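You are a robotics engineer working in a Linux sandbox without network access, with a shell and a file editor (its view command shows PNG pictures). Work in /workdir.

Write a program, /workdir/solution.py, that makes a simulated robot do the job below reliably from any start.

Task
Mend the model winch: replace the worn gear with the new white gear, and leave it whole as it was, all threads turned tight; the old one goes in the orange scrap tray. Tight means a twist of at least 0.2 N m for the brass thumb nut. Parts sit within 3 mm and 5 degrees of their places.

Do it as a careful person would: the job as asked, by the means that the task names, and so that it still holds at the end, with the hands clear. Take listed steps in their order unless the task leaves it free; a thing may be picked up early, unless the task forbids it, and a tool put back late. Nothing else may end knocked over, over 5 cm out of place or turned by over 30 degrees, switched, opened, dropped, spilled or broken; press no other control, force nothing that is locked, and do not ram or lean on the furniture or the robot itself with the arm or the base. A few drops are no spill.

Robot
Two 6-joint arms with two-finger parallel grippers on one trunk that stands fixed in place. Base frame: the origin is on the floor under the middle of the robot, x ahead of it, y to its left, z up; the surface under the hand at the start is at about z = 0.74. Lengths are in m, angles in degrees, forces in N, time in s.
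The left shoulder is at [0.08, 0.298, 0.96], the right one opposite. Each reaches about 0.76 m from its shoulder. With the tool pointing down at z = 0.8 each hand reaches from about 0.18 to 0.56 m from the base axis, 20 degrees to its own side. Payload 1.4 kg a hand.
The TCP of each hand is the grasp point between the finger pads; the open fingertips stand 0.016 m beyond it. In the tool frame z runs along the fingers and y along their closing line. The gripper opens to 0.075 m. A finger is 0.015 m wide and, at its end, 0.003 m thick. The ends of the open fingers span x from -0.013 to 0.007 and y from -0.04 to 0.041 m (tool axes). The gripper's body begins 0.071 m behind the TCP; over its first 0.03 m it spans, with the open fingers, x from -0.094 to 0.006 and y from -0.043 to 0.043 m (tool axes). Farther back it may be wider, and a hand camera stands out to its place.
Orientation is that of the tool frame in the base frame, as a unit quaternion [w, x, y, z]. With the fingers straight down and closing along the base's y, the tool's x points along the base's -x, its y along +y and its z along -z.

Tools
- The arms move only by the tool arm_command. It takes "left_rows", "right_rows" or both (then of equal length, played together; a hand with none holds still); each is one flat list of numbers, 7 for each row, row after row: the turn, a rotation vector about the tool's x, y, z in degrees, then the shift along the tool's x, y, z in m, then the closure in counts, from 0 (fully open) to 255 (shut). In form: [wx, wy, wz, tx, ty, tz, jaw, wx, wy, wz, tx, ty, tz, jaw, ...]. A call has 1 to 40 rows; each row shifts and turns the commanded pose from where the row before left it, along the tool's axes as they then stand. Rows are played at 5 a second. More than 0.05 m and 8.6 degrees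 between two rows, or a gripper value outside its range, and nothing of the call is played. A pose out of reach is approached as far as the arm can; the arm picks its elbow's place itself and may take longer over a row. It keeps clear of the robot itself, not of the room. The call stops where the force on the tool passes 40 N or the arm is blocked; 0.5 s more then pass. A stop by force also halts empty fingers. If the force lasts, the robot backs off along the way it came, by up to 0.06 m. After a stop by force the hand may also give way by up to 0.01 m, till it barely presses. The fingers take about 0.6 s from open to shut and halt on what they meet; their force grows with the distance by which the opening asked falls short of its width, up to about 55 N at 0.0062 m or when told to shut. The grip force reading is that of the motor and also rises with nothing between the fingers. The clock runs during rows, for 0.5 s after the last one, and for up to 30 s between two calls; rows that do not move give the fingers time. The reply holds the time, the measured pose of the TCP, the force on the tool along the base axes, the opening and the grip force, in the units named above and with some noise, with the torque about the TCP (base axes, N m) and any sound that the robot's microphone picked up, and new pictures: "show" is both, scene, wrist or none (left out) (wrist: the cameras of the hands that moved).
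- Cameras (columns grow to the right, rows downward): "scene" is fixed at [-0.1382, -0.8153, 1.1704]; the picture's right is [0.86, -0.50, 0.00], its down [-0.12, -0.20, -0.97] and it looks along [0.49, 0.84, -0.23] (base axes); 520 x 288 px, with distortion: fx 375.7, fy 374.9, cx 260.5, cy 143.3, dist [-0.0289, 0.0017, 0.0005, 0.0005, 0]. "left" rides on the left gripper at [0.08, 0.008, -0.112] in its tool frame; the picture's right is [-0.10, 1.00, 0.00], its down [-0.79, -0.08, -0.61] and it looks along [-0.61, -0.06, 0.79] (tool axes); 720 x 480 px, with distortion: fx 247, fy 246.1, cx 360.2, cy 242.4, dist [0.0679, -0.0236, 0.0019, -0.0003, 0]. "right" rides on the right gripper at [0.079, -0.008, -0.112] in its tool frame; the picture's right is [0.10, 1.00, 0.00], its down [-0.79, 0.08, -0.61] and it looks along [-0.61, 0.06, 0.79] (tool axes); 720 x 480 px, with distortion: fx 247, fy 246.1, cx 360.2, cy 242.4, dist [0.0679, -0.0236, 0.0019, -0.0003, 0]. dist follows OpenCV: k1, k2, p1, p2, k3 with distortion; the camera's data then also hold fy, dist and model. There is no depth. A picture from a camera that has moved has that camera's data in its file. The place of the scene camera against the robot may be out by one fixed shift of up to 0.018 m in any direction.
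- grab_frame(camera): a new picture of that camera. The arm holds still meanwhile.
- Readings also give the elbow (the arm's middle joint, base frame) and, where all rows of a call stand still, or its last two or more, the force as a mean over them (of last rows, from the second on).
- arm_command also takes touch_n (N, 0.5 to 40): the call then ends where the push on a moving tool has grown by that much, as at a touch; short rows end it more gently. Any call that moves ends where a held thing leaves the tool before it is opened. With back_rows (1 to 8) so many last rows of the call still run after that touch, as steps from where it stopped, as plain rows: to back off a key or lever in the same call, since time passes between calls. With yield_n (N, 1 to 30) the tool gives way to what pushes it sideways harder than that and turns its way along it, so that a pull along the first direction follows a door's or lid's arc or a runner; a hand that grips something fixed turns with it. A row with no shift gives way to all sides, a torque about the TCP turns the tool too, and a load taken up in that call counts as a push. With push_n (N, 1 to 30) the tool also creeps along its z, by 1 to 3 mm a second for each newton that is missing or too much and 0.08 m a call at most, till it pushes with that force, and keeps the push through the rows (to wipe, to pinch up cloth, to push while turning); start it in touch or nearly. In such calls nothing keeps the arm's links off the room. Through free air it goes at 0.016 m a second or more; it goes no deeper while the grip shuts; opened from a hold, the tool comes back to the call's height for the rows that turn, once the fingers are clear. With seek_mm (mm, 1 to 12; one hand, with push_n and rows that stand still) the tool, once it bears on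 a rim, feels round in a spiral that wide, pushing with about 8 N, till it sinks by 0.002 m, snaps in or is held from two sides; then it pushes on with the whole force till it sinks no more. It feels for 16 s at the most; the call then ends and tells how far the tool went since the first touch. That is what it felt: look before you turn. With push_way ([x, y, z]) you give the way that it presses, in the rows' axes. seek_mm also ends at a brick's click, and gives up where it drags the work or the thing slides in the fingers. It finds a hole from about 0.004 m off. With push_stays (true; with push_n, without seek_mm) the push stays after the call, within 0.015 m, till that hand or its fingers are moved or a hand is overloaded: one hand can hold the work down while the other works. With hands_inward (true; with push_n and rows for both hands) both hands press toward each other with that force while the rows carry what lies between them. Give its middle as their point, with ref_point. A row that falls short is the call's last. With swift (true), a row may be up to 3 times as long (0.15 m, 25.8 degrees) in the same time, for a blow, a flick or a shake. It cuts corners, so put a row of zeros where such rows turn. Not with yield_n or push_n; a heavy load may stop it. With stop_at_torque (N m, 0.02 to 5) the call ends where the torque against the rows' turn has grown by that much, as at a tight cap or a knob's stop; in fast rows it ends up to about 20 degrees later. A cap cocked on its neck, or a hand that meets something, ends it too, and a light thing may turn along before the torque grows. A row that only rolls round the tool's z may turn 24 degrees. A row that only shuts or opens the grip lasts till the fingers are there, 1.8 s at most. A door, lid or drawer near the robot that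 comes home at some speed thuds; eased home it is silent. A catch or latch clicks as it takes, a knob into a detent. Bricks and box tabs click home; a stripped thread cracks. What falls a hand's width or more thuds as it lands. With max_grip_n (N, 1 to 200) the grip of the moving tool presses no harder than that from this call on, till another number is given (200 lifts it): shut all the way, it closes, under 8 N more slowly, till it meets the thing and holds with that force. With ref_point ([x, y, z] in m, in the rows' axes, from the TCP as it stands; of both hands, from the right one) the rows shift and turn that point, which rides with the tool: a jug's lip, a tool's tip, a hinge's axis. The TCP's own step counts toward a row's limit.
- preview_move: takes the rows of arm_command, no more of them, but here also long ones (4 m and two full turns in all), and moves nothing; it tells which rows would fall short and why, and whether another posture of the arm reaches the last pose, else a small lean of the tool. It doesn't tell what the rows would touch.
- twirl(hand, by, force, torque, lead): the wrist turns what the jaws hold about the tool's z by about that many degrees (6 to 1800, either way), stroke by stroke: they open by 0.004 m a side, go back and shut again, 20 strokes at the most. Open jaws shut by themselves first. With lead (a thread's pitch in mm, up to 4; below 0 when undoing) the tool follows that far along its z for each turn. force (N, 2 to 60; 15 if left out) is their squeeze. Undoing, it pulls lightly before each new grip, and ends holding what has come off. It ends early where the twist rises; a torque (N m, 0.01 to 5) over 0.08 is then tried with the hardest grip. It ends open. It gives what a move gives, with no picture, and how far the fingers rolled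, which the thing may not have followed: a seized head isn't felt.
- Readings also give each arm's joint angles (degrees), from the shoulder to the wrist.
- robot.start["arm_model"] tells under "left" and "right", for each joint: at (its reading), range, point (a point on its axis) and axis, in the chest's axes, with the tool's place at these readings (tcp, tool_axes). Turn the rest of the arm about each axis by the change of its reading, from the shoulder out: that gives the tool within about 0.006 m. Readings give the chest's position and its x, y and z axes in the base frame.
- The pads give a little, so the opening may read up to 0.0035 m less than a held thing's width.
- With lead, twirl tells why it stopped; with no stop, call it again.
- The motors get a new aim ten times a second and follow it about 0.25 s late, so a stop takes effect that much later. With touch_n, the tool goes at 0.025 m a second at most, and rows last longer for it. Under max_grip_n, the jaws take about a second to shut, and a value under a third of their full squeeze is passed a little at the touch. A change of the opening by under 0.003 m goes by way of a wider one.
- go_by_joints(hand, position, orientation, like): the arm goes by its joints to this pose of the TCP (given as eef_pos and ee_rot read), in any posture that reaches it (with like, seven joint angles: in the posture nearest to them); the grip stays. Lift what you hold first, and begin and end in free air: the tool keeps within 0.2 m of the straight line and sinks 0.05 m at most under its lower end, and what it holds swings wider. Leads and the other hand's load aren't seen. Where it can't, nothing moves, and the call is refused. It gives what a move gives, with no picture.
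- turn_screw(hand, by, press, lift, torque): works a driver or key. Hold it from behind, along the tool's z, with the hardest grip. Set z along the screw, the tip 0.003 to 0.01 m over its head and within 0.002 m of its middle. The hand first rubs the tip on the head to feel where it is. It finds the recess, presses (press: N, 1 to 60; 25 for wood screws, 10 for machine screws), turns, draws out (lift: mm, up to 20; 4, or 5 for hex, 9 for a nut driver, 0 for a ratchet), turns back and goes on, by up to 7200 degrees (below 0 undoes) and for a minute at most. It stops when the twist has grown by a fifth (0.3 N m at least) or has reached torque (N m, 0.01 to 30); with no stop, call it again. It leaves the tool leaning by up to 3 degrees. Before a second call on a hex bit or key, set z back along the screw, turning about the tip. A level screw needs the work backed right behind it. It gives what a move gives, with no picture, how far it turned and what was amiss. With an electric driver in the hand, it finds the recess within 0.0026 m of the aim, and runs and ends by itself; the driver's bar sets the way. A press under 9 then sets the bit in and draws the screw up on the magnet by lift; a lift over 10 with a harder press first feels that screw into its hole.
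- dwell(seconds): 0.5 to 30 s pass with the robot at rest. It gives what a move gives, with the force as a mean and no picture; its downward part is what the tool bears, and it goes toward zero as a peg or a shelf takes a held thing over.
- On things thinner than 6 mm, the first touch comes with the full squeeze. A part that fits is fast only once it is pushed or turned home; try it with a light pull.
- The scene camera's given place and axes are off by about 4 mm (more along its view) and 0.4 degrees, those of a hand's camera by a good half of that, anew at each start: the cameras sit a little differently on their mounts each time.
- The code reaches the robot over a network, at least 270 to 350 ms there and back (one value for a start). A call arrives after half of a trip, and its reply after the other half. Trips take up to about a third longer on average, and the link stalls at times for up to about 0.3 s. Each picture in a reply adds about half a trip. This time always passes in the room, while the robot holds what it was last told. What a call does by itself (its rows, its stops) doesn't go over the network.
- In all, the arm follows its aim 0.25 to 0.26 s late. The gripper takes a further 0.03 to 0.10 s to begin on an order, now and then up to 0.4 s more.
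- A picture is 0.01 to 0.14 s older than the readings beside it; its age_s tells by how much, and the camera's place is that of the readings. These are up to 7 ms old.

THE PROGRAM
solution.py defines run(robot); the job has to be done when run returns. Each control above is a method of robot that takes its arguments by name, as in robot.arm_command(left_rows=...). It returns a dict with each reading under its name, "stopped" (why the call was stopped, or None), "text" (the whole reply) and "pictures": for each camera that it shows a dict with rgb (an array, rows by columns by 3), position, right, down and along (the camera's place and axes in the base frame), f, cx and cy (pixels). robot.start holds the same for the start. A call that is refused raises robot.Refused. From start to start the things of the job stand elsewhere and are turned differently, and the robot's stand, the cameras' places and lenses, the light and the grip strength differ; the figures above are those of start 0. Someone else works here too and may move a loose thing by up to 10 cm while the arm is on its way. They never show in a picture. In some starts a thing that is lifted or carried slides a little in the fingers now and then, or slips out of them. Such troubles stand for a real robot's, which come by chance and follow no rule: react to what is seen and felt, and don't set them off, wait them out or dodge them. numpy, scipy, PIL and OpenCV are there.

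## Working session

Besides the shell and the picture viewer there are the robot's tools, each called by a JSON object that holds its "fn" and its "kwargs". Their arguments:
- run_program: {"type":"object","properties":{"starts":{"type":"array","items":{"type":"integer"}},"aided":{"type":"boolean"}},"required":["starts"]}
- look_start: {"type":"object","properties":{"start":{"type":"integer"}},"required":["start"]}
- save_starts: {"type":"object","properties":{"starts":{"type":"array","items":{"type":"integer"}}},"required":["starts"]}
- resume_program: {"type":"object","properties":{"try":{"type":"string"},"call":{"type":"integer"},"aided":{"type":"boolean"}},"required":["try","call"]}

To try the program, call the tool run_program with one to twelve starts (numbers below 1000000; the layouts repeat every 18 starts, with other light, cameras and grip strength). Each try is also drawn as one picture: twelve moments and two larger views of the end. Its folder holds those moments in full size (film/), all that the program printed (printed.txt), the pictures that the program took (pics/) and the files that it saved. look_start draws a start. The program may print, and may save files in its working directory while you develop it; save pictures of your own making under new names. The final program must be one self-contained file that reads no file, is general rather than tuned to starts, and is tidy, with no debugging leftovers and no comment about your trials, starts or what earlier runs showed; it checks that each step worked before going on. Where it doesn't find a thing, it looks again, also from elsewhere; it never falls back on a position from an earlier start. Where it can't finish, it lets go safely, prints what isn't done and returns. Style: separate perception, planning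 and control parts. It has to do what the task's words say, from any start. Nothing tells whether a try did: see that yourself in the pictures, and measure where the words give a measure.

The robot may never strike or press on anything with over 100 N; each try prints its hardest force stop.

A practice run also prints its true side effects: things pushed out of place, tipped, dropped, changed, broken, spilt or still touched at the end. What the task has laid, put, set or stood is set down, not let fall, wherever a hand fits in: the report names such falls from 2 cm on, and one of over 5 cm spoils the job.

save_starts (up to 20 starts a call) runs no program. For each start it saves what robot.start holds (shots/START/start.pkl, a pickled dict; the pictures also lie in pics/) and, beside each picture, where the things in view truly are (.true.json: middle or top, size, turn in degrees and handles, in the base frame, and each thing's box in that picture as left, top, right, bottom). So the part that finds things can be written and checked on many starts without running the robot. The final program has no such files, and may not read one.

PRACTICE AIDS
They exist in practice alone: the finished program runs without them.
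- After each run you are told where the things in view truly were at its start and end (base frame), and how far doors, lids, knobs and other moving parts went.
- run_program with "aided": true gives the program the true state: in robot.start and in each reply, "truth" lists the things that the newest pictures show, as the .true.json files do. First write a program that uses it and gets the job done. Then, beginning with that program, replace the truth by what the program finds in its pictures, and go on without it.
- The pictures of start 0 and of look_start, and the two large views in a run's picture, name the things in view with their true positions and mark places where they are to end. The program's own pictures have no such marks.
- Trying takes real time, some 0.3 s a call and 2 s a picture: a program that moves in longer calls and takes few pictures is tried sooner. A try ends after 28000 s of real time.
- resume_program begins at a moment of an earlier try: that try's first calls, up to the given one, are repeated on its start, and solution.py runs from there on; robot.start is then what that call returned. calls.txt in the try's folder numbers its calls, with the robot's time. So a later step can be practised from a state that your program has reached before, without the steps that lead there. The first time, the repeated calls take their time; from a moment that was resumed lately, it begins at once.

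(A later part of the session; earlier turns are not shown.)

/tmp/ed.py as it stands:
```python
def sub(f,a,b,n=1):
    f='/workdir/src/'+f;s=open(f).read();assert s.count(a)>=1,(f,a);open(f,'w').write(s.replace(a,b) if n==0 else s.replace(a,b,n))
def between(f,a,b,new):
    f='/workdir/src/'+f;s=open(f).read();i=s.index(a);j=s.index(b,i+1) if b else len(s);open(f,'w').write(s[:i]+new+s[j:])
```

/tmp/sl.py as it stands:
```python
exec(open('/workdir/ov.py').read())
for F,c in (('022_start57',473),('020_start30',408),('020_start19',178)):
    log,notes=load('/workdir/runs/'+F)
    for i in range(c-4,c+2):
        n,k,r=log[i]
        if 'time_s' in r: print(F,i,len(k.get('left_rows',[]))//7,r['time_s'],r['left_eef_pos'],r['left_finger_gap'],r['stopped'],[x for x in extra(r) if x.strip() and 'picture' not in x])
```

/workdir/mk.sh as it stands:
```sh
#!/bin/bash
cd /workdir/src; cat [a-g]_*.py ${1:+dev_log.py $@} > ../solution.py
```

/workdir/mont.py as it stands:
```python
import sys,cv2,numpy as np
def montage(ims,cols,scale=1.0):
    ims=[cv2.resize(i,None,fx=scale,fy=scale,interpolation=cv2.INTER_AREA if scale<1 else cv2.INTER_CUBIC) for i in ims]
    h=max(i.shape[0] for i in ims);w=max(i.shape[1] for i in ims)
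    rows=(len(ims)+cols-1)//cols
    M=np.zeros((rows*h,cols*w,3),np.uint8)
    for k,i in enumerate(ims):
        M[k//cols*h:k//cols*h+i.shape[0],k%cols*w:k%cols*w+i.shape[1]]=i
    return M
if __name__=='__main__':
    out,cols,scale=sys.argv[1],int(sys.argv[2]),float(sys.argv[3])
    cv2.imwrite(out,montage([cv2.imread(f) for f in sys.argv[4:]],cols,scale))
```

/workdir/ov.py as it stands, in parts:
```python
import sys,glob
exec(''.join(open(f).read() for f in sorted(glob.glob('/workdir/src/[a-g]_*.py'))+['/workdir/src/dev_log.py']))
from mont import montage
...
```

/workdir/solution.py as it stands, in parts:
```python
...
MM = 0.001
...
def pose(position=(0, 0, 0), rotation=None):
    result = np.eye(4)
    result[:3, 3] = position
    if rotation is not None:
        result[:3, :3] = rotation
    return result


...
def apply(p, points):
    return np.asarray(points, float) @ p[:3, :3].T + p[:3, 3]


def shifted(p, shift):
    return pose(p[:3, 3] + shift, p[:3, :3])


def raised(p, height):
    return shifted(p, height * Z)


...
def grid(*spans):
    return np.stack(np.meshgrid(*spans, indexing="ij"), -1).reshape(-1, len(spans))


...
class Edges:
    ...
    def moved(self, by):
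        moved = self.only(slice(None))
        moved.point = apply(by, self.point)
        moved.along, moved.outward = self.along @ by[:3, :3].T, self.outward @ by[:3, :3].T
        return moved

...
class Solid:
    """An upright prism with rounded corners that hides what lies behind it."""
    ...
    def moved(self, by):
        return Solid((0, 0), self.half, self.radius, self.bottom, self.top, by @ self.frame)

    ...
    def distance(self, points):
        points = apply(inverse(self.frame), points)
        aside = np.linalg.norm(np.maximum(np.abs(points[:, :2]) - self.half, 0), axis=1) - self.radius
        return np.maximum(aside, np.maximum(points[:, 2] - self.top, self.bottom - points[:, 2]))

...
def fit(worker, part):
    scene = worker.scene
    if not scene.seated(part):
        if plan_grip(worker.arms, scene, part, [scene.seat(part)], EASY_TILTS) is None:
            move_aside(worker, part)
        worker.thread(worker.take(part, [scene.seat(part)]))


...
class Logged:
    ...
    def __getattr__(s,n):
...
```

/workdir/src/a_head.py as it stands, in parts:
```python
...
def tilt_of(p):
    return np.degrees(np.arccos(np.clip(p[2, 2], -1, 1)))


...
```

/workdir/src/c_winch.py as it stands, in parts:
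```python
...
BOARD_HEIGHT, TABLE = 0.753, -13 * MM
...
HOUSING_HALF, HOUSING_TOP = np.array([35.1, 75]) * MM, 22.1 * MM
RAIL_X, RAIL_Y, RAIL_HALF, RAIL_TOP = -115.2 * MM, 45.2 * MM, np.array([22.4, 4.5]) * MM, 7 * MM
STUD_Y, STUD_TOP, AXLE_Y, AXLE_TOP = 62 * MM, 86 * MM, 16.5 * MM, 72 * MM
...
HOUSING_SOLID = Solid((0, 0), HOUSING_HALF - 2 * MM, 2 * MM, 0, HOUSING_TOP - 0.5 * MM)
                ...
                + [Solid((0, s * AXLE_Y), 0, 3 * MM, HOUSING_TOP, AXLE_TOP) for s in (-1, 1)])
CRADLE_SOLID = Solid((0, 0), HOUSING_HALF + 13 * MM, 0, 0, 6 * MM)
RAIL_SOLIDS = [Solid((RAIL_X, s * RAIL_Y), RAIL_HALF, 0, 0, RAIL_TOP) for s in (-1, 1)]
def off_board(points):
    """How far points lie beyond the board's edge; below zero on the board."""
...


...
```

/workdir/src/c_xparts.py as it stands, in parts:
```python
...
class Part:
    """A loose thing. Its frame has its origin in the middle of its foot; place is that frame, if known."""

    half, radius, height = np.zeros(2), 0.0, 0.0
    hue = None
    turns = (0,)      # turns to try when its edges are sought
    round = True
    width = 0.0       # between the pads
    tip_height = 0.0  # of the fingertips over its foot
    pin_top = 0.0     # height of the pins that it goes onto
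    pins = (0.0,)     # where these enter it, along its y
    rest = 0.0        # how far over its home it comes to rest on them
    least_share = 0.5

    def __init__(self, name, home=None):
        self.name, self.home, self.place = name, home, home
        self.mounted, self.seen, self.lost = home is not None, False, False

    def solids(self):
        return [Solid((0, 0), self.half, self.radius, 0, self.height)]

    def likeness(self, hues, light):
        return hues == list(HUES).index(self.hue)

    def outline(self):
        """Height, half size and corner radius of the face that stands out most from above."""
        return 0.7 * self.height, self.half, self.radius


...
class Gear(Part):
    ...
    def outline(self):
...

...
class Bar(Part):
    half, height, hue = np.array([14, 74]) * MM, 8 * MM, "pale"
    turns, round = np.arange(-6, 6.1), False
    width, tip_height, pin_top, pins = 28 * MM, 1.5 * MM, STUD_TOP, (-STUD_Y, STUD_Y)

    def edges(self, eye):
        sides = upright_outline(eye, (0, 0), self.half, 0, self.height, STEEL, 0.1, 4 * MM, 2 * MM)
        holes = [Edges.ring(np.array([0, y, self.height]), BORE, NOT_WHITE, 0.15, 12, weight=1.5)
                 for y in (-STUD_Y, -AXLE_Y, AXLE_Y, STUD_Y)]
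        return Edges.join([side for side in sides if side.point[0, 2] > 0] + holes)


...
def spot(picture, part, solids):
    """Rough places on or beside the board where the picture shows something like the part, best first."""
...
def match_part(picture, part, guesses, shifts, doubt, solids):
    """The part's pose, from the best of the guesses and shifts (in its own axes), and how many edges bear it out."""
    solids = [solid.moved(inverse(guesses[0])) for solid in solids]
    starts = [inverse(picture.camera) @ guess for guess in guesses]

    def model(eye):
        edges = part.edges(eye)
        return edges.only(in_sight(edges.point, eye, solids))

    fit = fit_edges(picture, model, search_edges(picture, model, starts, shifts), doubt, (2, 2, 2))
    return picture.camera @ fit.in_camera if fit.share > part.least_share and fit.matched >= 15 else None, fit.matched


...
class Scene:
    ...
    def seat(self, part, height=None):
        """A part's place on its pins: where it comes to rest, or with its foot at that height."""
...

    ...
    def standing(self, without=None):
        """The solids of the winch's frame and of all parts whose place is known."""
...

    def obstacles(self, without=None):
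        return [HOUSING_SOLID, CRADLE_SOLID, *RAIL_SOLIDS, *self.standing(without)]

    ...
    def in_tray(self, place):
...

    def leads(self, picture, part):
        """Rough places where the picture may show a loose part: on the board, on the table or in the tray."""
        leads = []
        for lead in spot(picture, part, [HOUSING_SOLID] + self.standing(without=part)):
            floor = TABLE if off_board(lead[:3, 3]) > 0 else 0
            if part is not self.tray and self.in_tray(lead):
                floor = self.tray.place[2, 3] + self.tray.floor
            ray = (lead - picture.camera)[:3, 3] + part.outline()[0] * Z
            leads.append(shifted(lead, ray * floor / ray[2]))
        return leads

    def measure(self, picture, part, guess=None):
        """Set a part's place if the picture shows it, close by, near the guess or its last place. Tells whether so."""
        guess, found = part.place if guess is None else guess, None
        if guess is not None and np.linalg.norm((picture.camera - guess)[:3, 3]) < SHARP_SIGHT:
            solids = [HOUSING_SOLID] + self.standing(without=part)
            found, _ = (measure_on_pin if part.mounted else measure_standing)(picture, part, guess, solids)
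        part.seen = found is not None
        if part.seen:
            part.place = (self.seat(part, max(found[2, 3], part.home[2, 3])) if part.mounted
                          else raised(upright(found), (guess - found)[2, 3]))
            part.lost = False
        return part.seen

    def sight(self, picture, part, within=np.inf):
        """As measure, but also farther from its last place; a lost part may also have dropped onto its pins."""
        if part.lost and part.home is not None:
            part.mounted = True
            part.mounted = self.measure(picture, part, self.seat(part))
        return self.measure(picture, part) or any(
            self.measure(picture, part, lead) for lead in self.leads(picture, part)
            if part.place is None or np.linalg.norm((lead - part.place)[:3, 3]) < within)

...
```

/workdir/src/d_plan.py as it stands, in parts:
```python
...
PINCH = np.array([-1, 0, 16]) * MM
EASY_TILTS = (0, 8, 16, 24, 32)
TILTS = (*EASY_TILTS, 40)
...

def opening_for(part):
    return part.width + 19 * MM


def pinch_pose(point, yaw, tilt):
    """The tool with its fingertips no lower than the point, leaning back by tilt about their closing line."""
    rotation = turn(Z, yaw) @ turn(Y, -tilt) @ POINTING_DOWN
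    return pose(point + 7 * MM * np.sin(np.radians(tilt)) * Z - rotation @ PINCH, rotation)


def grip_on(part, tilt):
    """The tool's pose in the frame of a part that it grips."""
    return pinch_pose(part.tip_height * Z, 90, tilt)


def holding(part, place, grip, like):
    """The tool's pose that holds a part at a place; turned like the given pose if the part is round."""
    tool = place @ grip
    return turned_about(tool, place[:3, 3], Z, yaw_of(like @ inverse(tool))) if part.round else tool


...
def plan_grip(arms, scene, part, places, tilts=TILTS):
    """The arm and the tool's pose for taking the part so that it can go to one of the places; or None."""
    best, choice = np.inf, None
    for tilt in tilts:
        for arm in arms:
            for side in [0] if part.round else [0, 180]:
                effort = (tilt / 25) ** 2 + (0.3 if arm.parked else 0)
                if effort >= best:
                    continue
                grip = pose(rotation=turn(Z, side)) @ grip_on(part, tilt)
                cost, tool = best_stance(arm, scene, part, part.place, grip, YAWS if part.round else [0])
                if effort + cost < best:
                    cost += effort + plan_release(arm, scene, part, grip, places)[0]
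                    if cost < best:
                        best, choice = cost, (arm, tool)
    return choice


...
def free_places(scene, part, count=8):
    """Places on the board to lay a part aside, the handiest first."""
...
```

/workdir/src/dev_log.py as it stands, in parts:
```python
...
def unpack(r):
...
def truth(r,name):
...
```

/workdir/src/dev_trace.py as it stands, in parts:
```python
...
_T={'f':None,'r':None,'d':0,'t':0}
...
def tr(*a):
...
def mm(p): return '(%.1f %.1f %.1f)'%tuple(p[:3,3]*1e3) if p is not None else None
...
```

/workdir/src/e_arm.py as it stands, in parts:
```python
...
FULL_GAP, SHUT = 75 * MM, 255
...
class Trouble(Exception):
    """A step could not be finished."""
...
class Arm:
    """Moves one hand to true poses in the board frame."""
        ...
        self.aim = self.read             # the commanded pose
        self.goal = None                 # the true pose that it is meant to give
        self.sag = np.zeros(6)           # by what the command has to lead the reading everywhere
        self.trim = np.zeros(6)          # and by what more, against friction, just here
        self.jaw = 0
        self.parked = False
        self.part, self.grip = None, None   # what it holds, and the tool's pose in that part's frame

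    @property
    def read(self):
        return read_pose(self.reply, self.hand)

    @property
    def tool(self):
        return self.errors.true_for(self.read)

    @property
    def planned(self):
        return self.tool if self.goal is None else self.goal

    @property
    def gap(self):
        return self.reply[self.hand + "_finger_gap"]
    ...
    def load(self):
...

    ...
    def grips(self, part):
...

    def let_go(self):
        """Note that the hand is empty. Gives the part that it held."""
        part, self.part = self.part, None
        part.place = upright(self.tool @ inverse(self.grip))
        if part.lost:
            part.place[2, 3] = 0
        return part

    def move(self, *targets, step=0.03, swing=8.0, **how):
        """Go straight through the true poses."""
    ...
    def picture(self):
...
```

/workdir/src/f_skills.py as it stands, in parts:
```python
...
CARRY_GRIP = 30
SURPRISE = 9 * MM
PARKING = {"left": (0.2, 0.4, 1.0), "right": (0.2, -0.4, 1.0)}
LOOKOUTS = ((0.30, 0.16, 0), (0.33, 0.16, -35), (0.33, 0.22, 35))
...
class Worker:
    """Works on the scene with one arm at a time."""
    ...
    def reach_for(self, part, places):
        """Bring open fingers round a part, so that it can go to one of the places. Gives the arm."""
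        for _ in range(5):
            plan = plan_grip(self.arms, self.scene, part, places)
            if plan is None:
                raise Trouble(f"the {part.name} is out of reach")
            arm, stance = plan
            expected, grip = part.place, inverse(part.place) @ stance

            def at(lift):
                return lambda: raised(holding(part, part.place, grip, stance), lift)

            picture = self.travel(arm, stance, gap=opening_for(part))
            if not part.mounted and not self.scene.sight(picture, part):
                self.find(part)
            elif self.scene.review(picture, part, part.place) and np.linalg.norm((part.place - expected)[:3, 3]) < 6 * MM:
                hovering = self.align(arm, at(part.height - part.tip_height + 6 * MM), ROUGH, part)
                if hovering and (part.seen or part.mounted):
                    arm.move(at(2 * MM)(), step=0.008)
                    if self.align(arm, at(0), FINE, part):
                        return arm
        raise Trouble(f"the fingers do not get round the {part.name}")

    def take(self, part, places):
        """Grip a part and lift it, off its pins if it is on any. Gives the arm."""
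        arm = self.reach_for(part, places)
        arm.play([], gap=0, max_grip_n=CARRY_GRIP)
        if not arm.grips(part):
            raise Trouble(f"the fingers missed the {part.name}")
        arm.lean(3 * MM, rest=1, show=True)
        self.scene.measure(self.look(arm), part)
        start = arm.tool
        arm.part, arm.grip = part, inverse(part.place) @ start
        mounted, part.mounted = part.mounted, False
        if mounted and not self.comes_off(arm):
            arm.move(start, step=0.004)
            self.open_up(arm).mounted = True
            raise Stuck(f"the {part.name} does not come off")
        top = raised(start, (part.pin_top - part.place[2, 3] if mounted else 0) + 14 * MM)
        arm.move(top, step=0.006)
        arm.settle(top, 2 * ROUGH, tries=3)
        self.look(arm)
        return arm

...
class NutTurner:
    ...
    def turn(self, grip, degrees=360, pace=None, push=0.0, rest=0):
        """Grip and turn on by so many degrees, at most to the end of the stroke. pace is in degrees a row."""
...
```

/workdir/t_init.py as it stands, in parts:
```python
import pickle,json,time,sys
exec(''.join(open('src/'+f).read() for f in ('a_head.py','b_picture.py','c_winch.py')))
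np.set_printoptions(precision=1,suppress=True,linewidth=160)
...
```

```bash
cd /workdir && for s in 71 76; do echo == $s; awk '/STEP 4/{f=1} /STEP 5/{f=0} f' runs/023_start$s/trace.txt | cut -c1-200 | awk '/INJECT/{f=1} f' | head -30; awk '/STEP 9/{f=1} f' runs/023_start$s/trace.txt | cut -c1-200 | head -14; done; grep -h -A12 "INJECT bearing" runs/023_start68/trace.txt | tail -14 | cut -c1-200
```

```text
== 71
235 528s   INJECT bearing bar lift 26
238 532s   TROUBLE the bearing bar slipped in the fingers
238 532s free_hands 
239 534s find bearing bar
239 534s  travel right (-3.2 -2.0 117.3) y35 t15
240 538s   look r (-4.7 -1.6 119.3) y34 t15 gap 74.3 F[0.7, 0.9, 0.7] M0.02 fit 212/229  jump 0.9mm 0.4d
240 538s  = measure False bearin (1.0 0.9 0.0) y0.1 t0.0 true(-78 45 0 y-97 t0) 9/66
240 538s  = measure False bearin (1.0 0.9 0.0) y0.1 t0.0 true(-78 45 0 y-97 t0) 0/0
240 538s  = measure True bearin (-78.2 44.7 0.0) y173.2 t0.0 true(-78 45 0 y-97 t0) 113/118
444 878s STEP 9 fit bearing bar
444 878s take bearing bar
444 878s  TROUBLE the bearing bar is out of reach
444 878s free_hands 
444 878s take bearing bar
444 878s  TROUBLE the bearing bar is out of reach
444 878s free_hands 
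444 878s take bearing bar
444 878s  TROUBLE the bearing bar is out of reach
444 878s free_hands 
444 878s take bearing bar
444 878s  TROUBLE the bearing bar is out of reach
444 878s free_hands 
444 878s take bearing bar
== 76
287 595s   INJECT bearing bar lift 31
290 600s   TROUBLE the bearing bar slipped in the fingers
290 600s free_hands 
291 601s find bearing bar
291 601s  travel left (-6.0 2.2 117.3) y-19 t15
292 606s   look l (-6.3 3.1 120.4) y-18 t15 gap 74.7 F[2.9, -1.2, 1.1] M-0.05 fit 155/176  jump 1.3mm 0.1d
292 606s  = measure False bearin (-1.2 0.6 0.0) y0.1 t0.0 true(-72 0 6 y-93 t5) 3/65
292 606s  = measure False bearin (-1.2 0.6 0.0) y0.1 t0.0 true(-72 0 6 y-93 t5) 0/0
292 606s  = measure True bearin (-71.0 -0.5 0.0) y177.5 t0.0 true(-72 0 6 y-93 t5) 45/56
536 994s STEP 9 fit bearing bar
536 994s take bearing bar
536 994s  TROUBLE the bearing bar is out of reach
536 994s free_hands 
536 994s take bearing bar
536 994s  TROUBLE the bearing bar is out of reach
536 994s free_hands 
536 994s take bearing bar
536 994s  TROUBLE the bearing bar is out of reach
536 994s free_hands 
536 994s take bearing bar
536 994s  TROUBLE the bearing bar is out of reach
536 994s free_hands 
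536 994s take bearing bar
--
498 942s   INJECT bearing bar lift 23
501 947s   TROUBLE the bearing bar slipped in the fingers
501 947s free_hands 
502 948s find bearing bar
502 948s  travel left (-117.0 0.0 96.0) y-28 t0
503 952s   look l (-115.8 -4.2 96.4) y-28 t1 gap 75.1 F[-0.3, 0.0, -0.8] M-0.02 fit 180/225  jump 2.2mm 0.3d
503 952s  = measure False bearin (-116.1 -0.4 0.0) y-0.2 t0.0 true(-116 -1 7 y-90 t0) 9/16
503 952s  = measure True bearin (-113.2 -2.5 0.0) y-0.3 t0.0 true(-116 -1 7 y-90 t0) 59/95
503 952s take bearing bar
503 952s  travel left (-113.2 0.7 18.2) y-90 t8
504 957s   look l (-114.0 1.6 66.6) y-90 t8 gap 46.7 F[2.5, -1.4, -0.1] M0.00 fit 139/159  jump 0.6mm 0.2d
504 957s  = measure True bearin (-116.4 -5.5 0.0) y-0.4 t0.0 true(-116 -1 7 y-90 t0) 72/129
504 957s  = measure False first  (-58.6 130.5 0.0) y20.0 t0.0 true(-58 130 0 y142 t0) 0/0
```

```bash
cd /workdir && grep -n "STEP\|TROUBLE\|INJECT\|find \|measure.* first\|measure.* second" runs/023_start79/trace.txt | awk -F: '{ $1=""; print }' | awk '$1>=86 && $1<600' | grep -v "true(0 -62\|true(-1 -62" | cut -c1-150 | head -90
```

```text
 90 223s   INJECT first thumb nut lift 20
 93 227s   TROUBLE the first thumb nut slipped in the fingers
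 94 228s find first thumb nut
 95 233s  = measure False first  (-1.0 61.6 0.0) y0.1 t0.0 true(-9 64 80 y101 t63) 6/80
 95 233s  = measure False first  (-1.0 61.6 0.0) y0.1 t0.0 true(-9 64 80 y101 t63) 0/0
 95 233s  = measure False first  (-1.0 61.6 0.0) y0.1 t0.0 true(-9 64 80 y101 t63) 0/0
 97 236s  = measure False first  (-1.0 61.6 0.0) y0.1 t0.0 true(-9 64 80 y101 t63) 6/48
 97 236s  = measure False first  (-1.0 61.6 0.0) y0.1 t0.0 true(-9 64 80 y101 t63) 0/0
 97 236s  = measure False first  (-1.0 61.6 0.0) y0.1 t0.0 true(-9 64 80 y101 t63) 0/0
 97 236s  = measure False first  (-1.0 61.6 0.0) y0.1 t0.0 true(-9 64 80 y101 t63) 14/30
 98 239s  = measure False first  (-1.0 61.6 0.0) y0.1 t0.0 true(-9 64 80 y101 t63) 5/80
 98 239s  = measure False first  (-1.0 61.6 0.0) y0.1 t0.0 true(-9 64 80 y101 t63) 0/0
 100 243s  = measure False first  (-1.0 61.6 0.0) y0.1 t0.0 true(-9 64 80 y101 t63) 4/36
 100 243s  = measure False first  (-1.0 61.6 0.0) y0.1 t0.0 true(-9 64 80 y101 t63) 0/0
 101 246s  = measure False first  (-1.0 61.6 0.0) y0.1 t0.0 true(-9 64 80 y101 t63) 0/0
 101 246s  = measure False first  (-1.0 61.6 0.0) y0.1 t0.0 true(-9 64 80 y101 t63) 0/0
 102 249s  = measure False first  (-1.0 61.6 0.0) y0.1 t0.0 true(-9 64 80 y101 t63) 0/0
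 102 249s  = measure False first  (-1.0 61.6 0.0) y0.1 t0.0 true(-9 64 80 y101 t63) 0/0
 102 249s  = measure False first  (-1.0 61.6 0.0) y0.1 t0.0 true(-9 64 80 y101 t63) 0/0
 103 252s  = measure False first  (-1.0 61.6 0.0) y0.1 t0.0 true(-9 64 80 y101 t63) 0/0
 103 252s  = measure False first  (-1.0 61.6 0.0) y0.1 t0.0 true(-9 64 80 y101 t63) 0/0
 103 252s  = measure False first  (-1.0 61.6 0.0) y0.1 t0.0 true(-9 64 80 y101 t63) 0/0
 106 257s  = measure False first  (-1.0 61.6 0.0) y0.1 t0.0 true(-9 64 80 y101 t63) 8/64
 106 257s  = measure False first  (-1.0 61.6 0.0) y0.1 t0.0 true(-9 64 80 y101 t63) 8/64
 106 257s  = measure False first  (-1.0 61.6 0.0) y0.1 t0.0 true(-9 64 80 y101 t63) 8/64
 107 260s  = measure False first  (-1.0 61.6 0.0) y0.1 t0.0 true(-9 64 80 y101 t63) 0/0
 107 260s  = measure False first  (-1.0 61.6 0.0) y0.1 t0.0 true(-9 64 80 y101 t63) 0/0
 108 264s  = measure False first  (-1.0 61.6 0.0) y0.1 t0.0 true(-9 64 80 y101 t63) 0/0
 108 264s  = measure False first  (-1.0 61.6 0.0) y0.1 t0.0 true(-9 64 80 y101 t63) 0/0
 109 270s  = measure False first  (-1.0 61.6 0.0) y0.1 t0.0 true(-9 64 80 y101 t63) 0/0
 109 270s  = measure False first  (-1.0 61.6 0.0) y0.1 t0.0 true(-9 64 80 y101 t63) 0/0
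 109 270s  = measure False first  (-1.0 61.6 0.0) y0.1 t0.0 true(-9 64 80 y101 t63) 0/0
 110 275s  = measure False first  (-1.0 61.6 0.0) y0.1 t0.0 true(-9 64 80 y101 t63) 0/16
 110 275s  = measure False first  (-1.0 61.6 0.0) y0.1 t0.0 true(-9 64 80 y101 t63) 0/0
 110 275s  = measure False first  (-1.0 61.6 0.0) y0.1 t0.0 true(-9 64 80 y101 t63) 0/0
 110 275s  = measure False first  (-1.0 61.6 0.0) y0.1 t0.0 true(-9 64 80 y101 t63) 0/0
 112 285s  = measure False first  (-1.0 61.6 0.0) y0.1 t0.0 true(-9 64 80 y101 t63) 40/40
 112 285s  = measure False first  (-1.0 61.6 0.0) y0.1 t0.0 true(-9 64 80 y101 t63) 40/40
 112 285s STEP 3 take_off_nut second thumb nut
 212 506s = measure True second (0.5 -61.6 80.7) y0.3 t0.0 true(0 -63 80 y60 t0) 72/81
 228 529s  = measure True second (0.3 -61.7 80.0) y0.1 t0.0 true(-1 -63 80 y111 t0) 49/52
 244 551s  = measure True second (-107.0 -96.2 0.0) y-20.0 t0.0 true(-106 -97 0 y93 t0) 65/80
 244 551s STEP 4 lay_aside bearing bar
 247 562s  = measure True second (-106.6 -96.7 0.0) y-20.0 t0.0 true(-106 -97 0 y93 t0) 36/37
 260 578s   INJECT bearing bar lift 26
 263 583s   TROUBLE the bearing bar slipped in the fingers
 264 584s find bearing bar
 266 595s  = measure True second (-106.2 -96.8 0.0) y-20.0 t0.0 true(-106 -97 0 y93 t0) 31/32
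 300 640s STEP 5 lay_aside drum
 302 646s  = measure True second (-106.4 -96.9 0.0) y-20.0 t0.0 true(-106 -97 0 y93 t0) 57/68
 315 664s  INJECT drum lift 18
 318 669s  TROUBLE the drum slipped in the fingers
 319 670s find drum
 323 682s  = measure True second (-106.2 -97.2 0.0) y-20.0 t0.0 true(-106 -97 0 y93 t0) 68/80
 347 720s STEP 6 scrap worn gear
 350 730s  = measure False second (-106.2 -97.2 0.0) y-20.0 t0.0 true(-106 -97 0 y93 t0) 140/146
 350 730s  = measure False second (-106.2 -97.2 0.0) y-20.0 t0.0 true(-106 -97 0 y93 t0) 140/146
 378 762s  INJECT worn gear lift 19
 381 767s  TROUBLE the worn gear slipped in the fingers
 382 768s find worn gear
 385 779s  = measure False second (-106.2 -97.2 0.0) y-20.0 t0.0 true(-106 -97 0 y93 t0) 134/140
 385 779s  = measure False second (-106.2 -97.2 0.0) y-20.0 t0.0 true(-106 -97 0 y93 t0) 134/140
 399 802s  = measure False first  (-83.7 -353.8 -13.0) y-0.0 t0.0 true(-106 -97 0 y93 t0) 54/69
 399 802s  = measure True second (-107.2 -97.0 0.0) y-20.0 t0.0 true(-106 -97 0 y93 t0) 47/78
 404 807s  = measure False first  (-83.7 -353.8 -13.0) y-0.0 t0.0 true(-106 -97 0 y93 t0) 54/69
 404 807s  = measure True second (-107.0 -96.8 0.0) y-20.0 t0.0 true(-106 -97 0 y93 t0) 47/71
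 408 816s STEP 7 fit white gear
 411 822s  = measure True second (-107.0 -96.3 0.0) y-20.0 t0.0 true(-106 -97 0 y93 t0) 59/81
 423 837s   INJECT white gear lift 20
 426 842s   TROUBLE the white gear slipped in the fingers
 427 844s find white gear
 429 850s  = measure True second (-107.0 -96.5 0.0) y-20.0 t0.0 true(-106 -97 0 y93 t0) 58/81
 463 914s STEP 8 fit drum
 465 921s  find drum
 481 946s   INJECT drum lift 17
 484 951s   TROUBLE the drum slipped in the fingers
 485 952s find drum
 526 1035s STEP 9 fit bearing bar
 554 1079s   INJECT bearing bar lift 21
 557 1083s   TROUBLE the bearing bar slipped in the fingers
 558 1084s find bearing bar
 595 1146s  find bearing bar
 597 1152s STEP 10 put_on_nut first thumb nut
 598 1159s  = measure False first  (-83.7 -353.8 -13.0) y-0.0 t0.0 true(-106 -97 0 y93 t0) 0/81
 598 1159s  find first thumb nut
```

View /workdir/runs/023_start79/film.png

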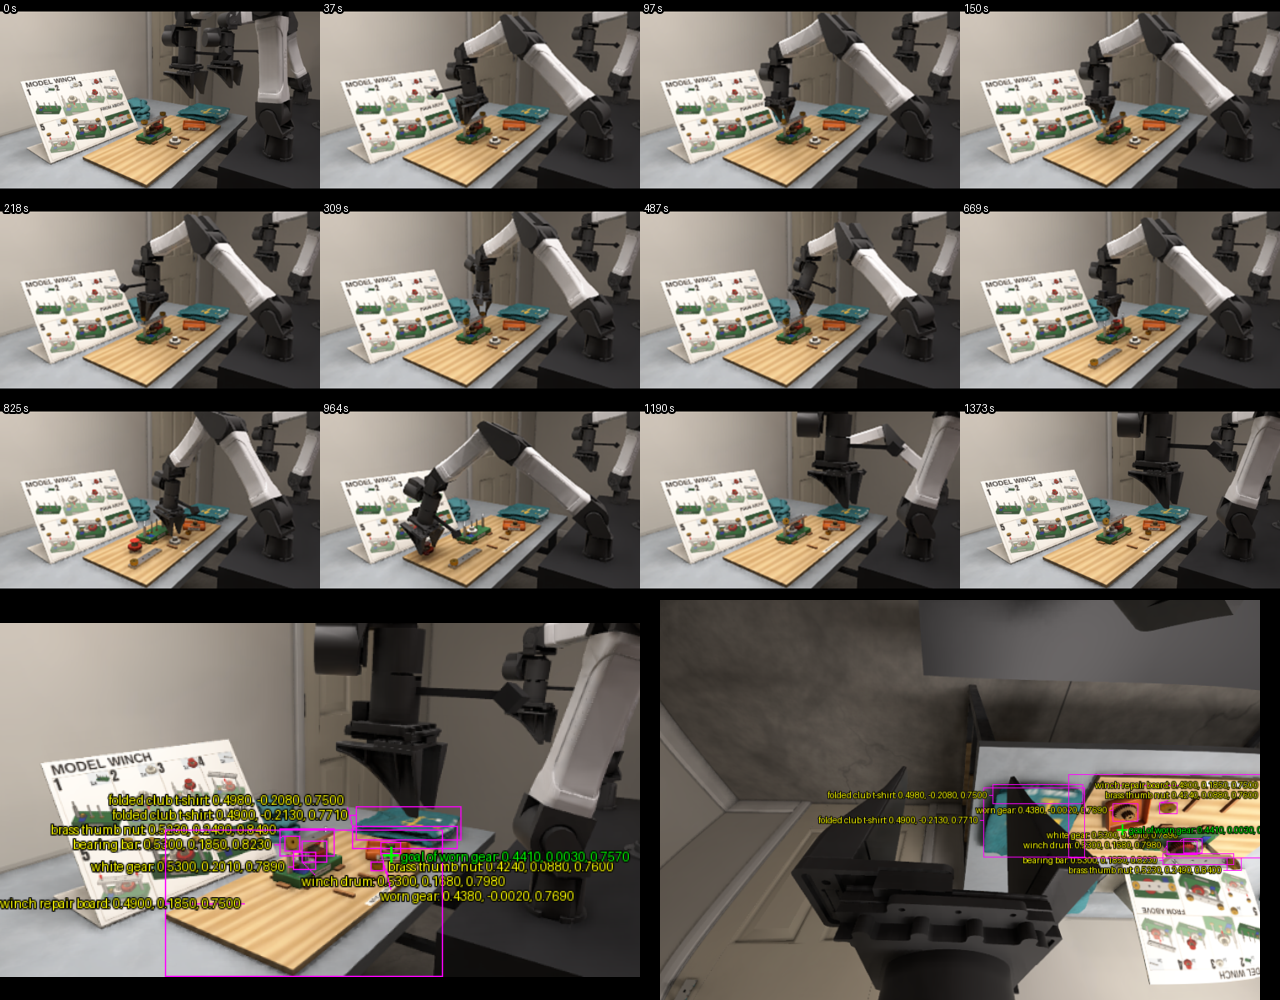

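```bash
cd /workdir && awk '$1>=434 && $1<=460' runs/023_start66/trace.txt | cut -c1-200; echo; for s in 66 67 68 69 70 71 76 79; do echo -n "$s: "; grep -A2 "slipped" runs/023_start$s/trace.txt | grep -A1 "drum slipped" | grep -c REPLY; done; grep -h -B3 -A8 "drum slipped" runs/023_start66/trace.txt | cut -c1-200; echo; grep -n " find " runs/022_*/trace.txt | awk -F: '$2>30' | grep -v "scrap tray\|worn gear" | cut -c1-100
```

```text
434 807s   TROUBLE the bearing bar slipped in the fingers
434 807s free_hands 
435 808s find bearing bar
435 808s  travel left (-105.4 -187.0 96.0) y-59 t0
437 813s   look l (-106.0 -191.7 93.4) y-59 t0 gap 74.7 F[1.3, -2.2, -0.4] M-0.03 fit 78/82  jump 3.9mm 0.4d
437 813s  = measure False bearin (-104.9 -187.9 0.0) y0.3 t0.0 true(-105 -188 0 y-90 t0) 0/0
437 813s  = measure True bearin (-105.6 -187.7 0.0) y0.2 t0.0 true(-105 -188 0 y-90 t0) 99/99
437 813s take bearing bar
437 813s  travel left (-105.6 -186.7 17.5) y-90 t0
440 819s   look l (-105.2 -186.6 63.4) y-89 t0 gap 47.2 F[-1.0, -0.2, 0.1] M0.02 fit 48/48  jump 0.2mm 0.1d
440 819s  = measure True bearin (-105.5 -187.8 0.0) y0.3 t0.0 true(-105 -188 0 y-90 t0) 124/129
440 819s  = measure True second (-64.5 -128.3 0.0) y10.2 t0.0 true(-64 -129 0 y126 t0) 41/78
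440 819s  = measure True worn g (18.5 -181.9 4.0) y49.1 t0.0 true(18 -182 4 y-41 t0) 68/101
440 819s  = measure True scrap  (17.8 -181.5 0.0) y69.1 t0.0 true(16 -181 0 y69 t0) 43/64
443 822s  look l (-106.4 -187.2 30.7) y-89 t0 gap 47.2 F[-0.8, 3.1, 0.6] M0.00 fit 41/41  jump 0.7mm 0.1d
443 822s  = measure True bearin (-105.6 -187.9 0.0) y0.3 t0.0 true(-105 -188 0 y-90 t0) 121/129
443 822s  = align [0.86 0.74 0.38] of [2.  2.5 3. ]
447 826s  look l (-106.2 -187.5 18.6) y-90 t0 gap 47.2 F[-0.5, 0.4, 1.1] M0.03 fit 32/32 UNLOCATED jump 0.0mm 0.0d
447 826s  = measure True bearin (-105.9 -188.4 0.0) y0.3 t0.0 true(-105 -188 0 y-90 t0) 122/129
447 826s  = align [0.27 1.07 0.24] of [1.2 1.4 2. ]
449 831s  look l (-105.1 -187.2 17.6) y-90 t0 gap 27.3 F[0.3, -0.1, 0.5] M0.02 fit 35/35 UNLOCATED jump 0.0mm 0.0d
449 831s  = measure True bearin (-105.4 -188.2 0.0) y0.3 t0.0 true(-105 -188 1 y-90 t0) 84/94
452 835s  look l (-105.4 -187.3 30.5) y-90 t0 gap 27.3 F[-1.4, 2.1, -1.2] M-0.04 fit 38/38 UNLOCATED jump 0.0mm 0.0d bearin (-105.8 -188.2 12.8) y0.3 t0.3 true(-105 -189 14 y-90 t0) 79/94 80/94 80/94
452 835s thread bearing bar
452 835s  travel left (0.3 2.0 83.6) y-90 t0
455 842s   TROUBLE the bearing bar slipped in the fingers
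455 842s free_hands 
456 844s find bearing bar
456 844s  travel left (-39.9 -100.8 116.0) y-43 t0
457 848s   look l (-43.6 -103.0 121.8) y-44 t1 gap 74.7 F[-0.5, -0.7, -0.7] M0.00 fit 160/171  jump 0.9mm 0.1d
457 848s  = measure False bearin (-39.1 -101.5 0.0) y0.0 t0.0 true(-96 -164 0 y-69 t0) 13/69
457 848s  = measure False bearin (-39.1 -101.5 0.0) y0.0 t0.0 true(-96 -164 0 y-69 t0) 8/70
457 848s  = measure True bearin (-96.5 -164.4 0.0) y20.6 t0.0 true(-96 -164 0 y-69 t0) 87/89
457 848s take bearing bar
457 848s  travel left (-96.8 -163.4 17.5) y-69 t0
458 852s   look l (-98.3 -164.0 65.5) y-69 t0 gap 46.6 F[1.2, -3.1, -0.3] M0.00 fit 69/75  jump 1.1mm 0.2d
458 852s  = measure True bearin (-96.6 -163.9 0.0) y20.6 t0.0 true(-96 -164 0 y-69 t0) 126/129
458 852s  = measure True second (-64.2 -127.7 0.0) y10.2 t0.0 true(-64 -128 0 y126 t0) 69/80
458 852s  = measure True worn g (18.3 -181.9 4.0) y49.4 t0.0 true(18 -182 4 y-41 t0) 68/100
458 852s  = measure True scrap  (18.0 -181.6 0.0) y69.1 t0.0 true(16 -181 0 y69 t0) 26/42

66: 0
67: 0
68: 0
69: 0
70: 0
71: 0
76: 0
79: 0
228 456s  = measure True drum (0.1 -15.5 24.6) y0.0 t0.0 true(-1 -16 25 y-90 t0) 46/49
229 458s  look l (0.4 -12.8 55.5) y-90 t0 gap 46.4 F[-1.1, -0.5, -1.4] M0.00 fit 217/233  jump 0.6mm 0.2d drum (0.1 -15.2 30.8) y0.1 t0.1 true(-1 -16 31 y-90 t0) 61/64 62/63 65/66
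231 461s  INJECT drum lift 23
234 466s  TROUBLE the drum slipped in the fingers
234 466s free_hands 
235 468s find drum
235 468s  travel left (-0.7 -14.0 116.0) y-29 t0
237 472s   look l (-0.1 -14.4 118.6) y-29 t0 gap 74.8 F[-0.9, -0.2, 0.4] M-0.04 fit 225/245  jump 0.4mm 0.2d
237 472s  = measure True drum (-0.1 -15.5 24.5) y-0.2 t0.0 true(-1 -16 25 y-90 t0) 40/57
237 472s  = measure True drum (-0.1 -15.5 24.5) y-0.2 t0.0 true(-1 -16 25 y-90 t0) 41/57
237 472s take drum
237 472s  travel left (-0.1 -14.5 51.5) y-90 t0
--
378 715s thread drum
378 715s  travel left (-0.3 -13.9 50.5) y-83 t0
379 717s   INJECT drum lift 18
382 722s   TROUBLE the drum slipped in the fingers
382 722s free_hands 
383 723s find drum
383 723s  travel left (-103.1 108.4 96.0) y-15 t0
385 726s   look l (-103.6 108.4 91.2) y-15 t0 gap 74.9 F[0.2, -1.2, -0.2] M-0.03 fit 202/207  jump 0.3mm 0.3d
385 726s  = measure False drum (-102.1 108.1 0.0) y84.0 t0.0 true(-102 107 1 y-7 t0) 0/0
385 726s  = measure True drum (-102.5 108.3 0.0) y82.9 t0.0 true(-102 107 1 y-7 t0) 53/73
385 726s take drum
385 726s  travel left (-103.4 108.6 27.0) y-17 t0

runs/022_start57/trace.txt:544:474 885s find second thumb nut
```

```bash
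cd /workdir && sed -i "s/^for F,c in .*/for F,c in (('023_start66',455),):/" /tmp/sl.py && python3 /tmp/sl.py; grep -n "" runs/023_start66/calls.txt | sed -n 450,458p | cut -c1-200; cat > /tmp/sl2.py <<'E'
exec(open('/workdir/ov.py').read())
log,notes=load('/workdir/runs/023_start66')
for i in (453,454):
    n,k,r=log[i]
    if 'left_rows' in k: print(np.array(k['left_rows']).reshape(-1,7)*[1,1,1,1e3,1e3,1e3,1]);print(r['text'][:200]); print(truth(r,'bearing bar'))
E
python3 /tmp/sl2.py
```

```text
023_start66 451 1 834.9 [0.2789, -0.0414, 0.7867] 0.0273 None []
023_start66 453 3 838.0 [0.2796, -0.0392, 0.815] 0.0273 None []
023_start66 454 13 840.7 [0.3429, 0.0426, 0.8733] 0.0003 stopped in row 9 (left hand): the held thing left the tool; the commanded pose is now the measured one ['stopped in row 9 (left hand): the held thing left the tool; the commanded pose is now the measured one']
023_start66 455 3 842.3 [0.3431, 0.0429, 0.8736] 0.0003 None []
023_start66 456 1 843.6 [0.3433, 0.043, 0.8736] 0.0191 None []
450:450 833.8 s arm_command
451:451 834.9 s arm_command
452:452 835.2 s grab_frame
453:453 838.0 s arm_command
454:454 840.7 s arm_command
455:455 842.3 s arm_command
456:456 843.6 s arm_command
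457:457 847.5 s arm_command
458:458 851.8 s arm_command
[[  0.04   0.07   0.01   0.36  -0.76  -9.28 255.  ]
 [ -0.03   0.08   0.04   0.52  -0.99  -9.36 255.  ]
 [ -0.03   0.07   0.03   0.48  -0.92  -9.62 255.  ]]
time_s: 838.0
left_eef_pos: [0.2796, -0.0392, 0.815]
left_ee_rot: [-0.037, 0.699, 0.714, -0.017]
left_ft_force: [-0.3, 0.4, -2.8]
left_ft_torque: [-0.01, -0.02, 0.02]
left_finger_gap: 0.0273
left_grip
[([0.275, -0.053, 0.798], -90.0, 0)]
[[  0.07  -0.03   0.02   9.19   8.18  -8.66 255.  ]
 [  0.09  -0.11   0.01   9.07   8.19  -8.75 255.  ]
 [  0.08  -0.11   0.01   9.55   7.29 -11.41 255.  ]
 [  0.08  -0.17   0.01   9.31   7.14 -11.36 255.  ]
 [  0.06  -0.12   0.01   9.83   6.67  -8.71 255.  ]
 [  0.02  -0.08   0.01   9.85   6.68  -8.89 255.  ]
 [  0.01  -0.1    0.03  20.34  13.24  -0.41 255.  ]
 [  0.04  -0.13   0.02  20.92  11.93   2.99 255.  ]
 [  0.05  -0.16   0.02  21.37  10.21   1.   255.  ]
 [  0.01  -0.2    0.03  21.4    8.41  -1.29 255.  ]
 [  0.    -0.24   0.04  21.39   6.88   0.32 255.  ]
 [  0.01  -0.2    0.03  21.76   5.27   0.63 255.  ]
 [  0.     0.     0.     0.     0.     0.   255.  ]]
time_s: 840.7
left_eef_pos: [0.3429, 0.0426, 0.8733]
left_ee_rot: [-0.033, 0.701, 0.712, -0.025]
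left_ft_force: [-0.2, 1.5, -0.7]
left_ft_torque: [0.0, 0.02, -0.04]
left_finger_gap: 0.0003
left_grip_f
[([0.284, -0.029, 0.757], -69.0, 0)]
```

```bash
cd /workdir && cat > /tmp/e3.py <<'E'
exec(open('/tmp/ed.py').read())
sub('c_winch.py','CRADLE_SOLID = Solid((0, 0), HOUSING_HALF + 13 * MM, 0, 0, 6 * MM)','CRADLE_SOLIDS = [Solid((0, s * 63 * MM), (48 * MM, 25 * MM), 0, 0, 6 * MM) for s in (-1, 1)]')
sub('c_xparts.py','HOUSING_SOLID, CRADLE_SOLID,','HOUSING_SOLID, *CRADLE_SOLIDS,')
sub('e_arm.py','''        if part.lost:
            part.place[2, 3] = 0
''','')
sub('c_xparts.py','''    tip_height = 0.0  # of the fingertips over its foot
''','''    leeway = 19 * MM  # by how much wider the fingers open round it
    tip_height = 0.0  # of the fingertips over its foot
    holds = (0.0,)    # where it may be gripped, along its y
''')
sub('c_xparts.py','''    width, tip_height, pin_top, pins = 28 * MM, 1.5 * MM, STUD_TOP, (-STUD_Y, STUD_Y)
''','''    width, tip_height, holds = 28 * MM, 1.5 * MM, (0.0, -18 * MM, 18 * MM)
    pin_top, pins = STUD_TOP, (-STUD_Y, STUD_Y)
''')
sub('c_xparts.py','''    def solids(self):
        return [Solid((0, 0), self.half, self.radius, 0, self.height)]
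''','''    @property
    def opening(self):
        return self.width + self.leeway

    def solids(self):
        return [Solid((0, 0), self.half, self.radius, 0, self.height)]
''')
between('d_plan.py','def opening_for','def pinch_pose','')
between('d_plan.py','def grip_on','def holding','''def grips_on(part, tilt):
    """The tool's poses in the frame of a part that it grips."""
    return [pinch_pose(hold * Y + part.tip_height * Z, yaw, tilt)
            for hold in part.holds for yaw in ([90] if part.round else [90, 270])]


''')
sub('d_plan.py','''            for side in [0] if part.round else [0, 180]:
                effort = (tilt / 25) ** 2 + (0.3 if arm.parked else 0)
                if effort >= best:
                    continue
                grip = pose(rotation=turn(Z, side)) @ grip_on(part, tilt)
''','''            for grip in grips_on(part, tilt):
                off_centre = abs(apply(grip, PINCH)[1]) / (4 * MM)
                effort = (tilt / 25) ** 2 + off_centre + (0.3 if arm.parked else 0)
                if effort >= best:
                    continue
''')
import re
for f in ('d_plan.py','f_skills.py'):
    p='/workdir/src/'+f;s=open(p).read();open(p,'w').write(re.sub(r'opening_for\(([\w.]+)\)',r'\1.opening',s))
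sub('f_skills.py','''            if plan is None:
                raise Trouble(f"the {part.name} is out of reach")
            arm, stance = plan
''','''            if plan is None:
                part.leeway = NARROW_LEEWAY
                raise Trouble(f"the {part.name} is out of reach")
            arm, stance = plan
''')
sub('f_skills.py','SURPRISE = 9 * MM\n','NARROW_LEEWAY = 8 * MM\nSURPRISE = 9 * MM\n')
sub('f_skills.py','''        arm.play([], gap=part.opening)
        arm.move(raised(here''','''        part.leeway = Part.leeway
        arm.play([], gap=part.opening)
        arm.move(raised(here''')
between('c_xparts.py','    def leads(self','    def measure(self','''    def floor_at(self, part, place):
        """The height at which a loose part rests: in the tray, on the table, on the rails or on the board."""
        if part is not self.tray and self.in_tray(place):
            return self.tray.place[2, 3] + self.tray.floor
        if off_board(place[:3, 3]) > 0:
            return TABLE
        shape = part.solids()[0].moved(place)
        spines = [grid(RAIL_X + np.linspace(-18, 18, 7) * MM, [side * RAIL_Y], [place[2, 3] + MM]) for side in (-1, 1)]
        return RAIL_TOP * np.mean([part is self.bar and shape.distance(spine).min() <= 0 for spine in spines])

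    def leads(self, picture, part):
        """Rough places where the picture may show a loose part."""
        leads = []
        for lead in spot(picture, part, [HOUSING_SOLID] + self.standing(without=part)):
            ray = (lead - picture.camera)[:3, 3] + part.outline()[0] * Z
            leads.append(shifted(lead, ray * self.floor_at(part, lead) / ray[2]))
        return leads

''')
sub('c_xparts.py','''            part.mounted = True
            part.mounted = self.measure(picture, part, self.seat(part))
''','''            part.place = raised(part.place, self.floor_at(part, part.place) - part.place[2, 3])
            part.mounted = True
            part.mounted = self.measure(picture, part, self.seat(part))
''')
sub('c_xparts.py','''    return picture.camera @ fit.in_camera if fit.share > part.least_share and fit.matched >= 15 else None, fit.matched
''','''    least = part.least_share + (0.2 if off_board(guesses[0][:3, 3]) > 0 else 0)  # other things lie beside the board
    return picture.camera @ fit.in_camera if fit.share > least and fit.matched >= 15 else None, fit.matched
''')
E
python3 /tmp/e3.py && grep -n "opening" src/[a-g]*.py | cut -c1-150; cat > src/dev_slip.py <<'E'

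import random as _rnd
_S={'done':set(),'last':None,'arm':None}
_play2=Arm.play
def play(s,*a,**k):
    _S['arm']=s
    if s.part is not _S['last']: _S['last']=s.part;_S['path']=0;_S['at']=_rnd.uniform(35,110)*MM
    return _play2(s,*a,**k)
Arm.play=play
def _cmd(self,**k):
    s=_S['arm'];real=Logged.__getattr__(self,'arm_command');p=s.part
    if p is not None and _T['k'] not in _S['done']:
        key=s.hand+'_rows';rows=np.array(k[key]).reshape(-1,7);path=_S['path']+np.cumsum(np.linalg.norm(rows[:,3:6],axis=1));_S['path']=path[-1]
        if path[-1]>_S['at']:
            i=int(np.argmax(path>_S['at']));_S['done'].add(_T['k'])
            rows=np.vstack([rows[:i+5],np.tile([0,0,0,0,0,0,255],(6,1))])[:i+6];rows[i:i+3,6]=255*(1-(p.width+6*MM)/FULL_GAP)
            r=real(**{**k,key:[float(x) for x in rows[:40].ravel()]});tr('INJECT',p.name,'path %.0f'%(_S['at']*1e3),mm(p.place))
            return {**r,'stopped':'injected'}
    return real(**k)
Logged.arm_command=_cmd
def screw_down(w,n): pass
def check_scrap(w,n): pass
E
./mk.sh dev_trace.py dev_slip.py && python3 -c "exec(open('solution.py').read())"; ls *.py
```

```text
src/c_xparts.py:29:    def opening(self):
src/d_plan.py:119:    points = np.vstack([gripper_points(gap) for gap in (part.width, part.opening)])
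src/f_skills.py:134:            picture = self.travel(arm, stance, gap=part.opening)
src/f_skills.py:195:        arm.play([], gap=part.opening)
src/f_skills.py:301:        worker.travel(self.arm, self.at(self.first), gap=nut.opening)
src/f_skills.py:323:                          gap=self.nut.opening, swing=25, swift=True)
src/f_skills.py:348:        self.arm.move(self.at(self.yaw, self.nut.height + 10 * MM), gap=self.nut.opening, step=0.008, rest=1, show=True)
an1.py
an2.py
an3.py
an4.py
an5.py
an6.py
an7.py
an8.py
an9.py
ba0.py
ba1.py
crop.py
fing.py
lib0.py
mont.py
ov.py
pics.py
plot.py
solution.py
t1.py
t_col.py
t_held.py
t_init.py
t_parts.py
t_plan.py
tr1.py
vis0.py
vis1.py
```

```bash
cd /workdir && cat > /tmp/e4.py <<'E'
exec(open('/tmp/ed.py').read())
sub('f_skills.py','''        part.leeway = Part.leeway
''','')
sub('f_skills.py','''        mounted, part.mounted = part.mounted, False
''','''        mounted, part.mounted, part.leeway = part.mounted, False, Part.leeway
''')
E
python3 /tmp/e4.py; ./mk.sh dev_trace.py dev_slip.py; cat > /tmp/pl.py <<'E'
exec(open('/workdir/ov.py').read())
import time
for F in ('023_start71','023_start76','023_start68'):
    log,notes=load('/workdir/runs/'+F)
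    class R: start=unpack(log[0][2])
    w=Worker(R);st=[n for n in notes if n[1]=='state' and n[2]==9][0][3]
    w.scene.housing=st['housing']
    for p,d in zip(w.scene.parts,st['parts']): p.__dict__.update(d)
    for a,d in zip(w.arms,st['arms']): a.errors.__dict__.update(d.pop('errors'));a.__dict__.update(d)
    sc=w.scene;b=sc.bar;print(F,b.place[:3,3]*1e3,'floor',sc.floor_at(b,b.place),sc.floor_at(b,raised(b.place,.03)))
    for lee in (19,8):
        b.leeway=lee*MM;t=time.time()
        for pl,tl in (([sc.seat(b)],EASY_TILTS),(free_places(sc,b),TILTS)):
            r=plan_grip(w.arms,sc,b,pl,tl);print(' ',lee,r and (r[0].hand,(apply(r[1],PINCH)*1e3).round(),round(180-tilt_of(r[1]))),'%.1fs'%(time.time()-t))
E
python3 /tmp/pl.py
```

```text
023_start71 [-78.33  44.41   0.  ] floor 0.0 0.0
  19 None 0.7s
  19 None 1.6s
  8 None 0.8s
  8 ('left', array([-80.,  27.,   2.]), 0) 1.8s
023_start76 [-64.17   0.09   0.  ] floor 0.0 0.0
  19 None 0.7s
  19 None 1.6s
  8 ('left', array([-64.,   0.,   2.]), 0) 0.3s
  8 ('left', array([-64.,   0.,   2.]), 0) 0.6s
023_start68 [-115.73   -0.67    7.  ] floor 0.007 0.007
  19 ('left', array([-116.,   -1.,    9.]), 8) 0.1s
  19 ('left', array([-116.,   -1.,    8.]), 0) 0.2s
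  8 ('left', array([-116.,   -1.,    9.]), 8) 0.1s
  8 ('left', array([-116.,   -1.,    8.]), 0) 0.2s
```

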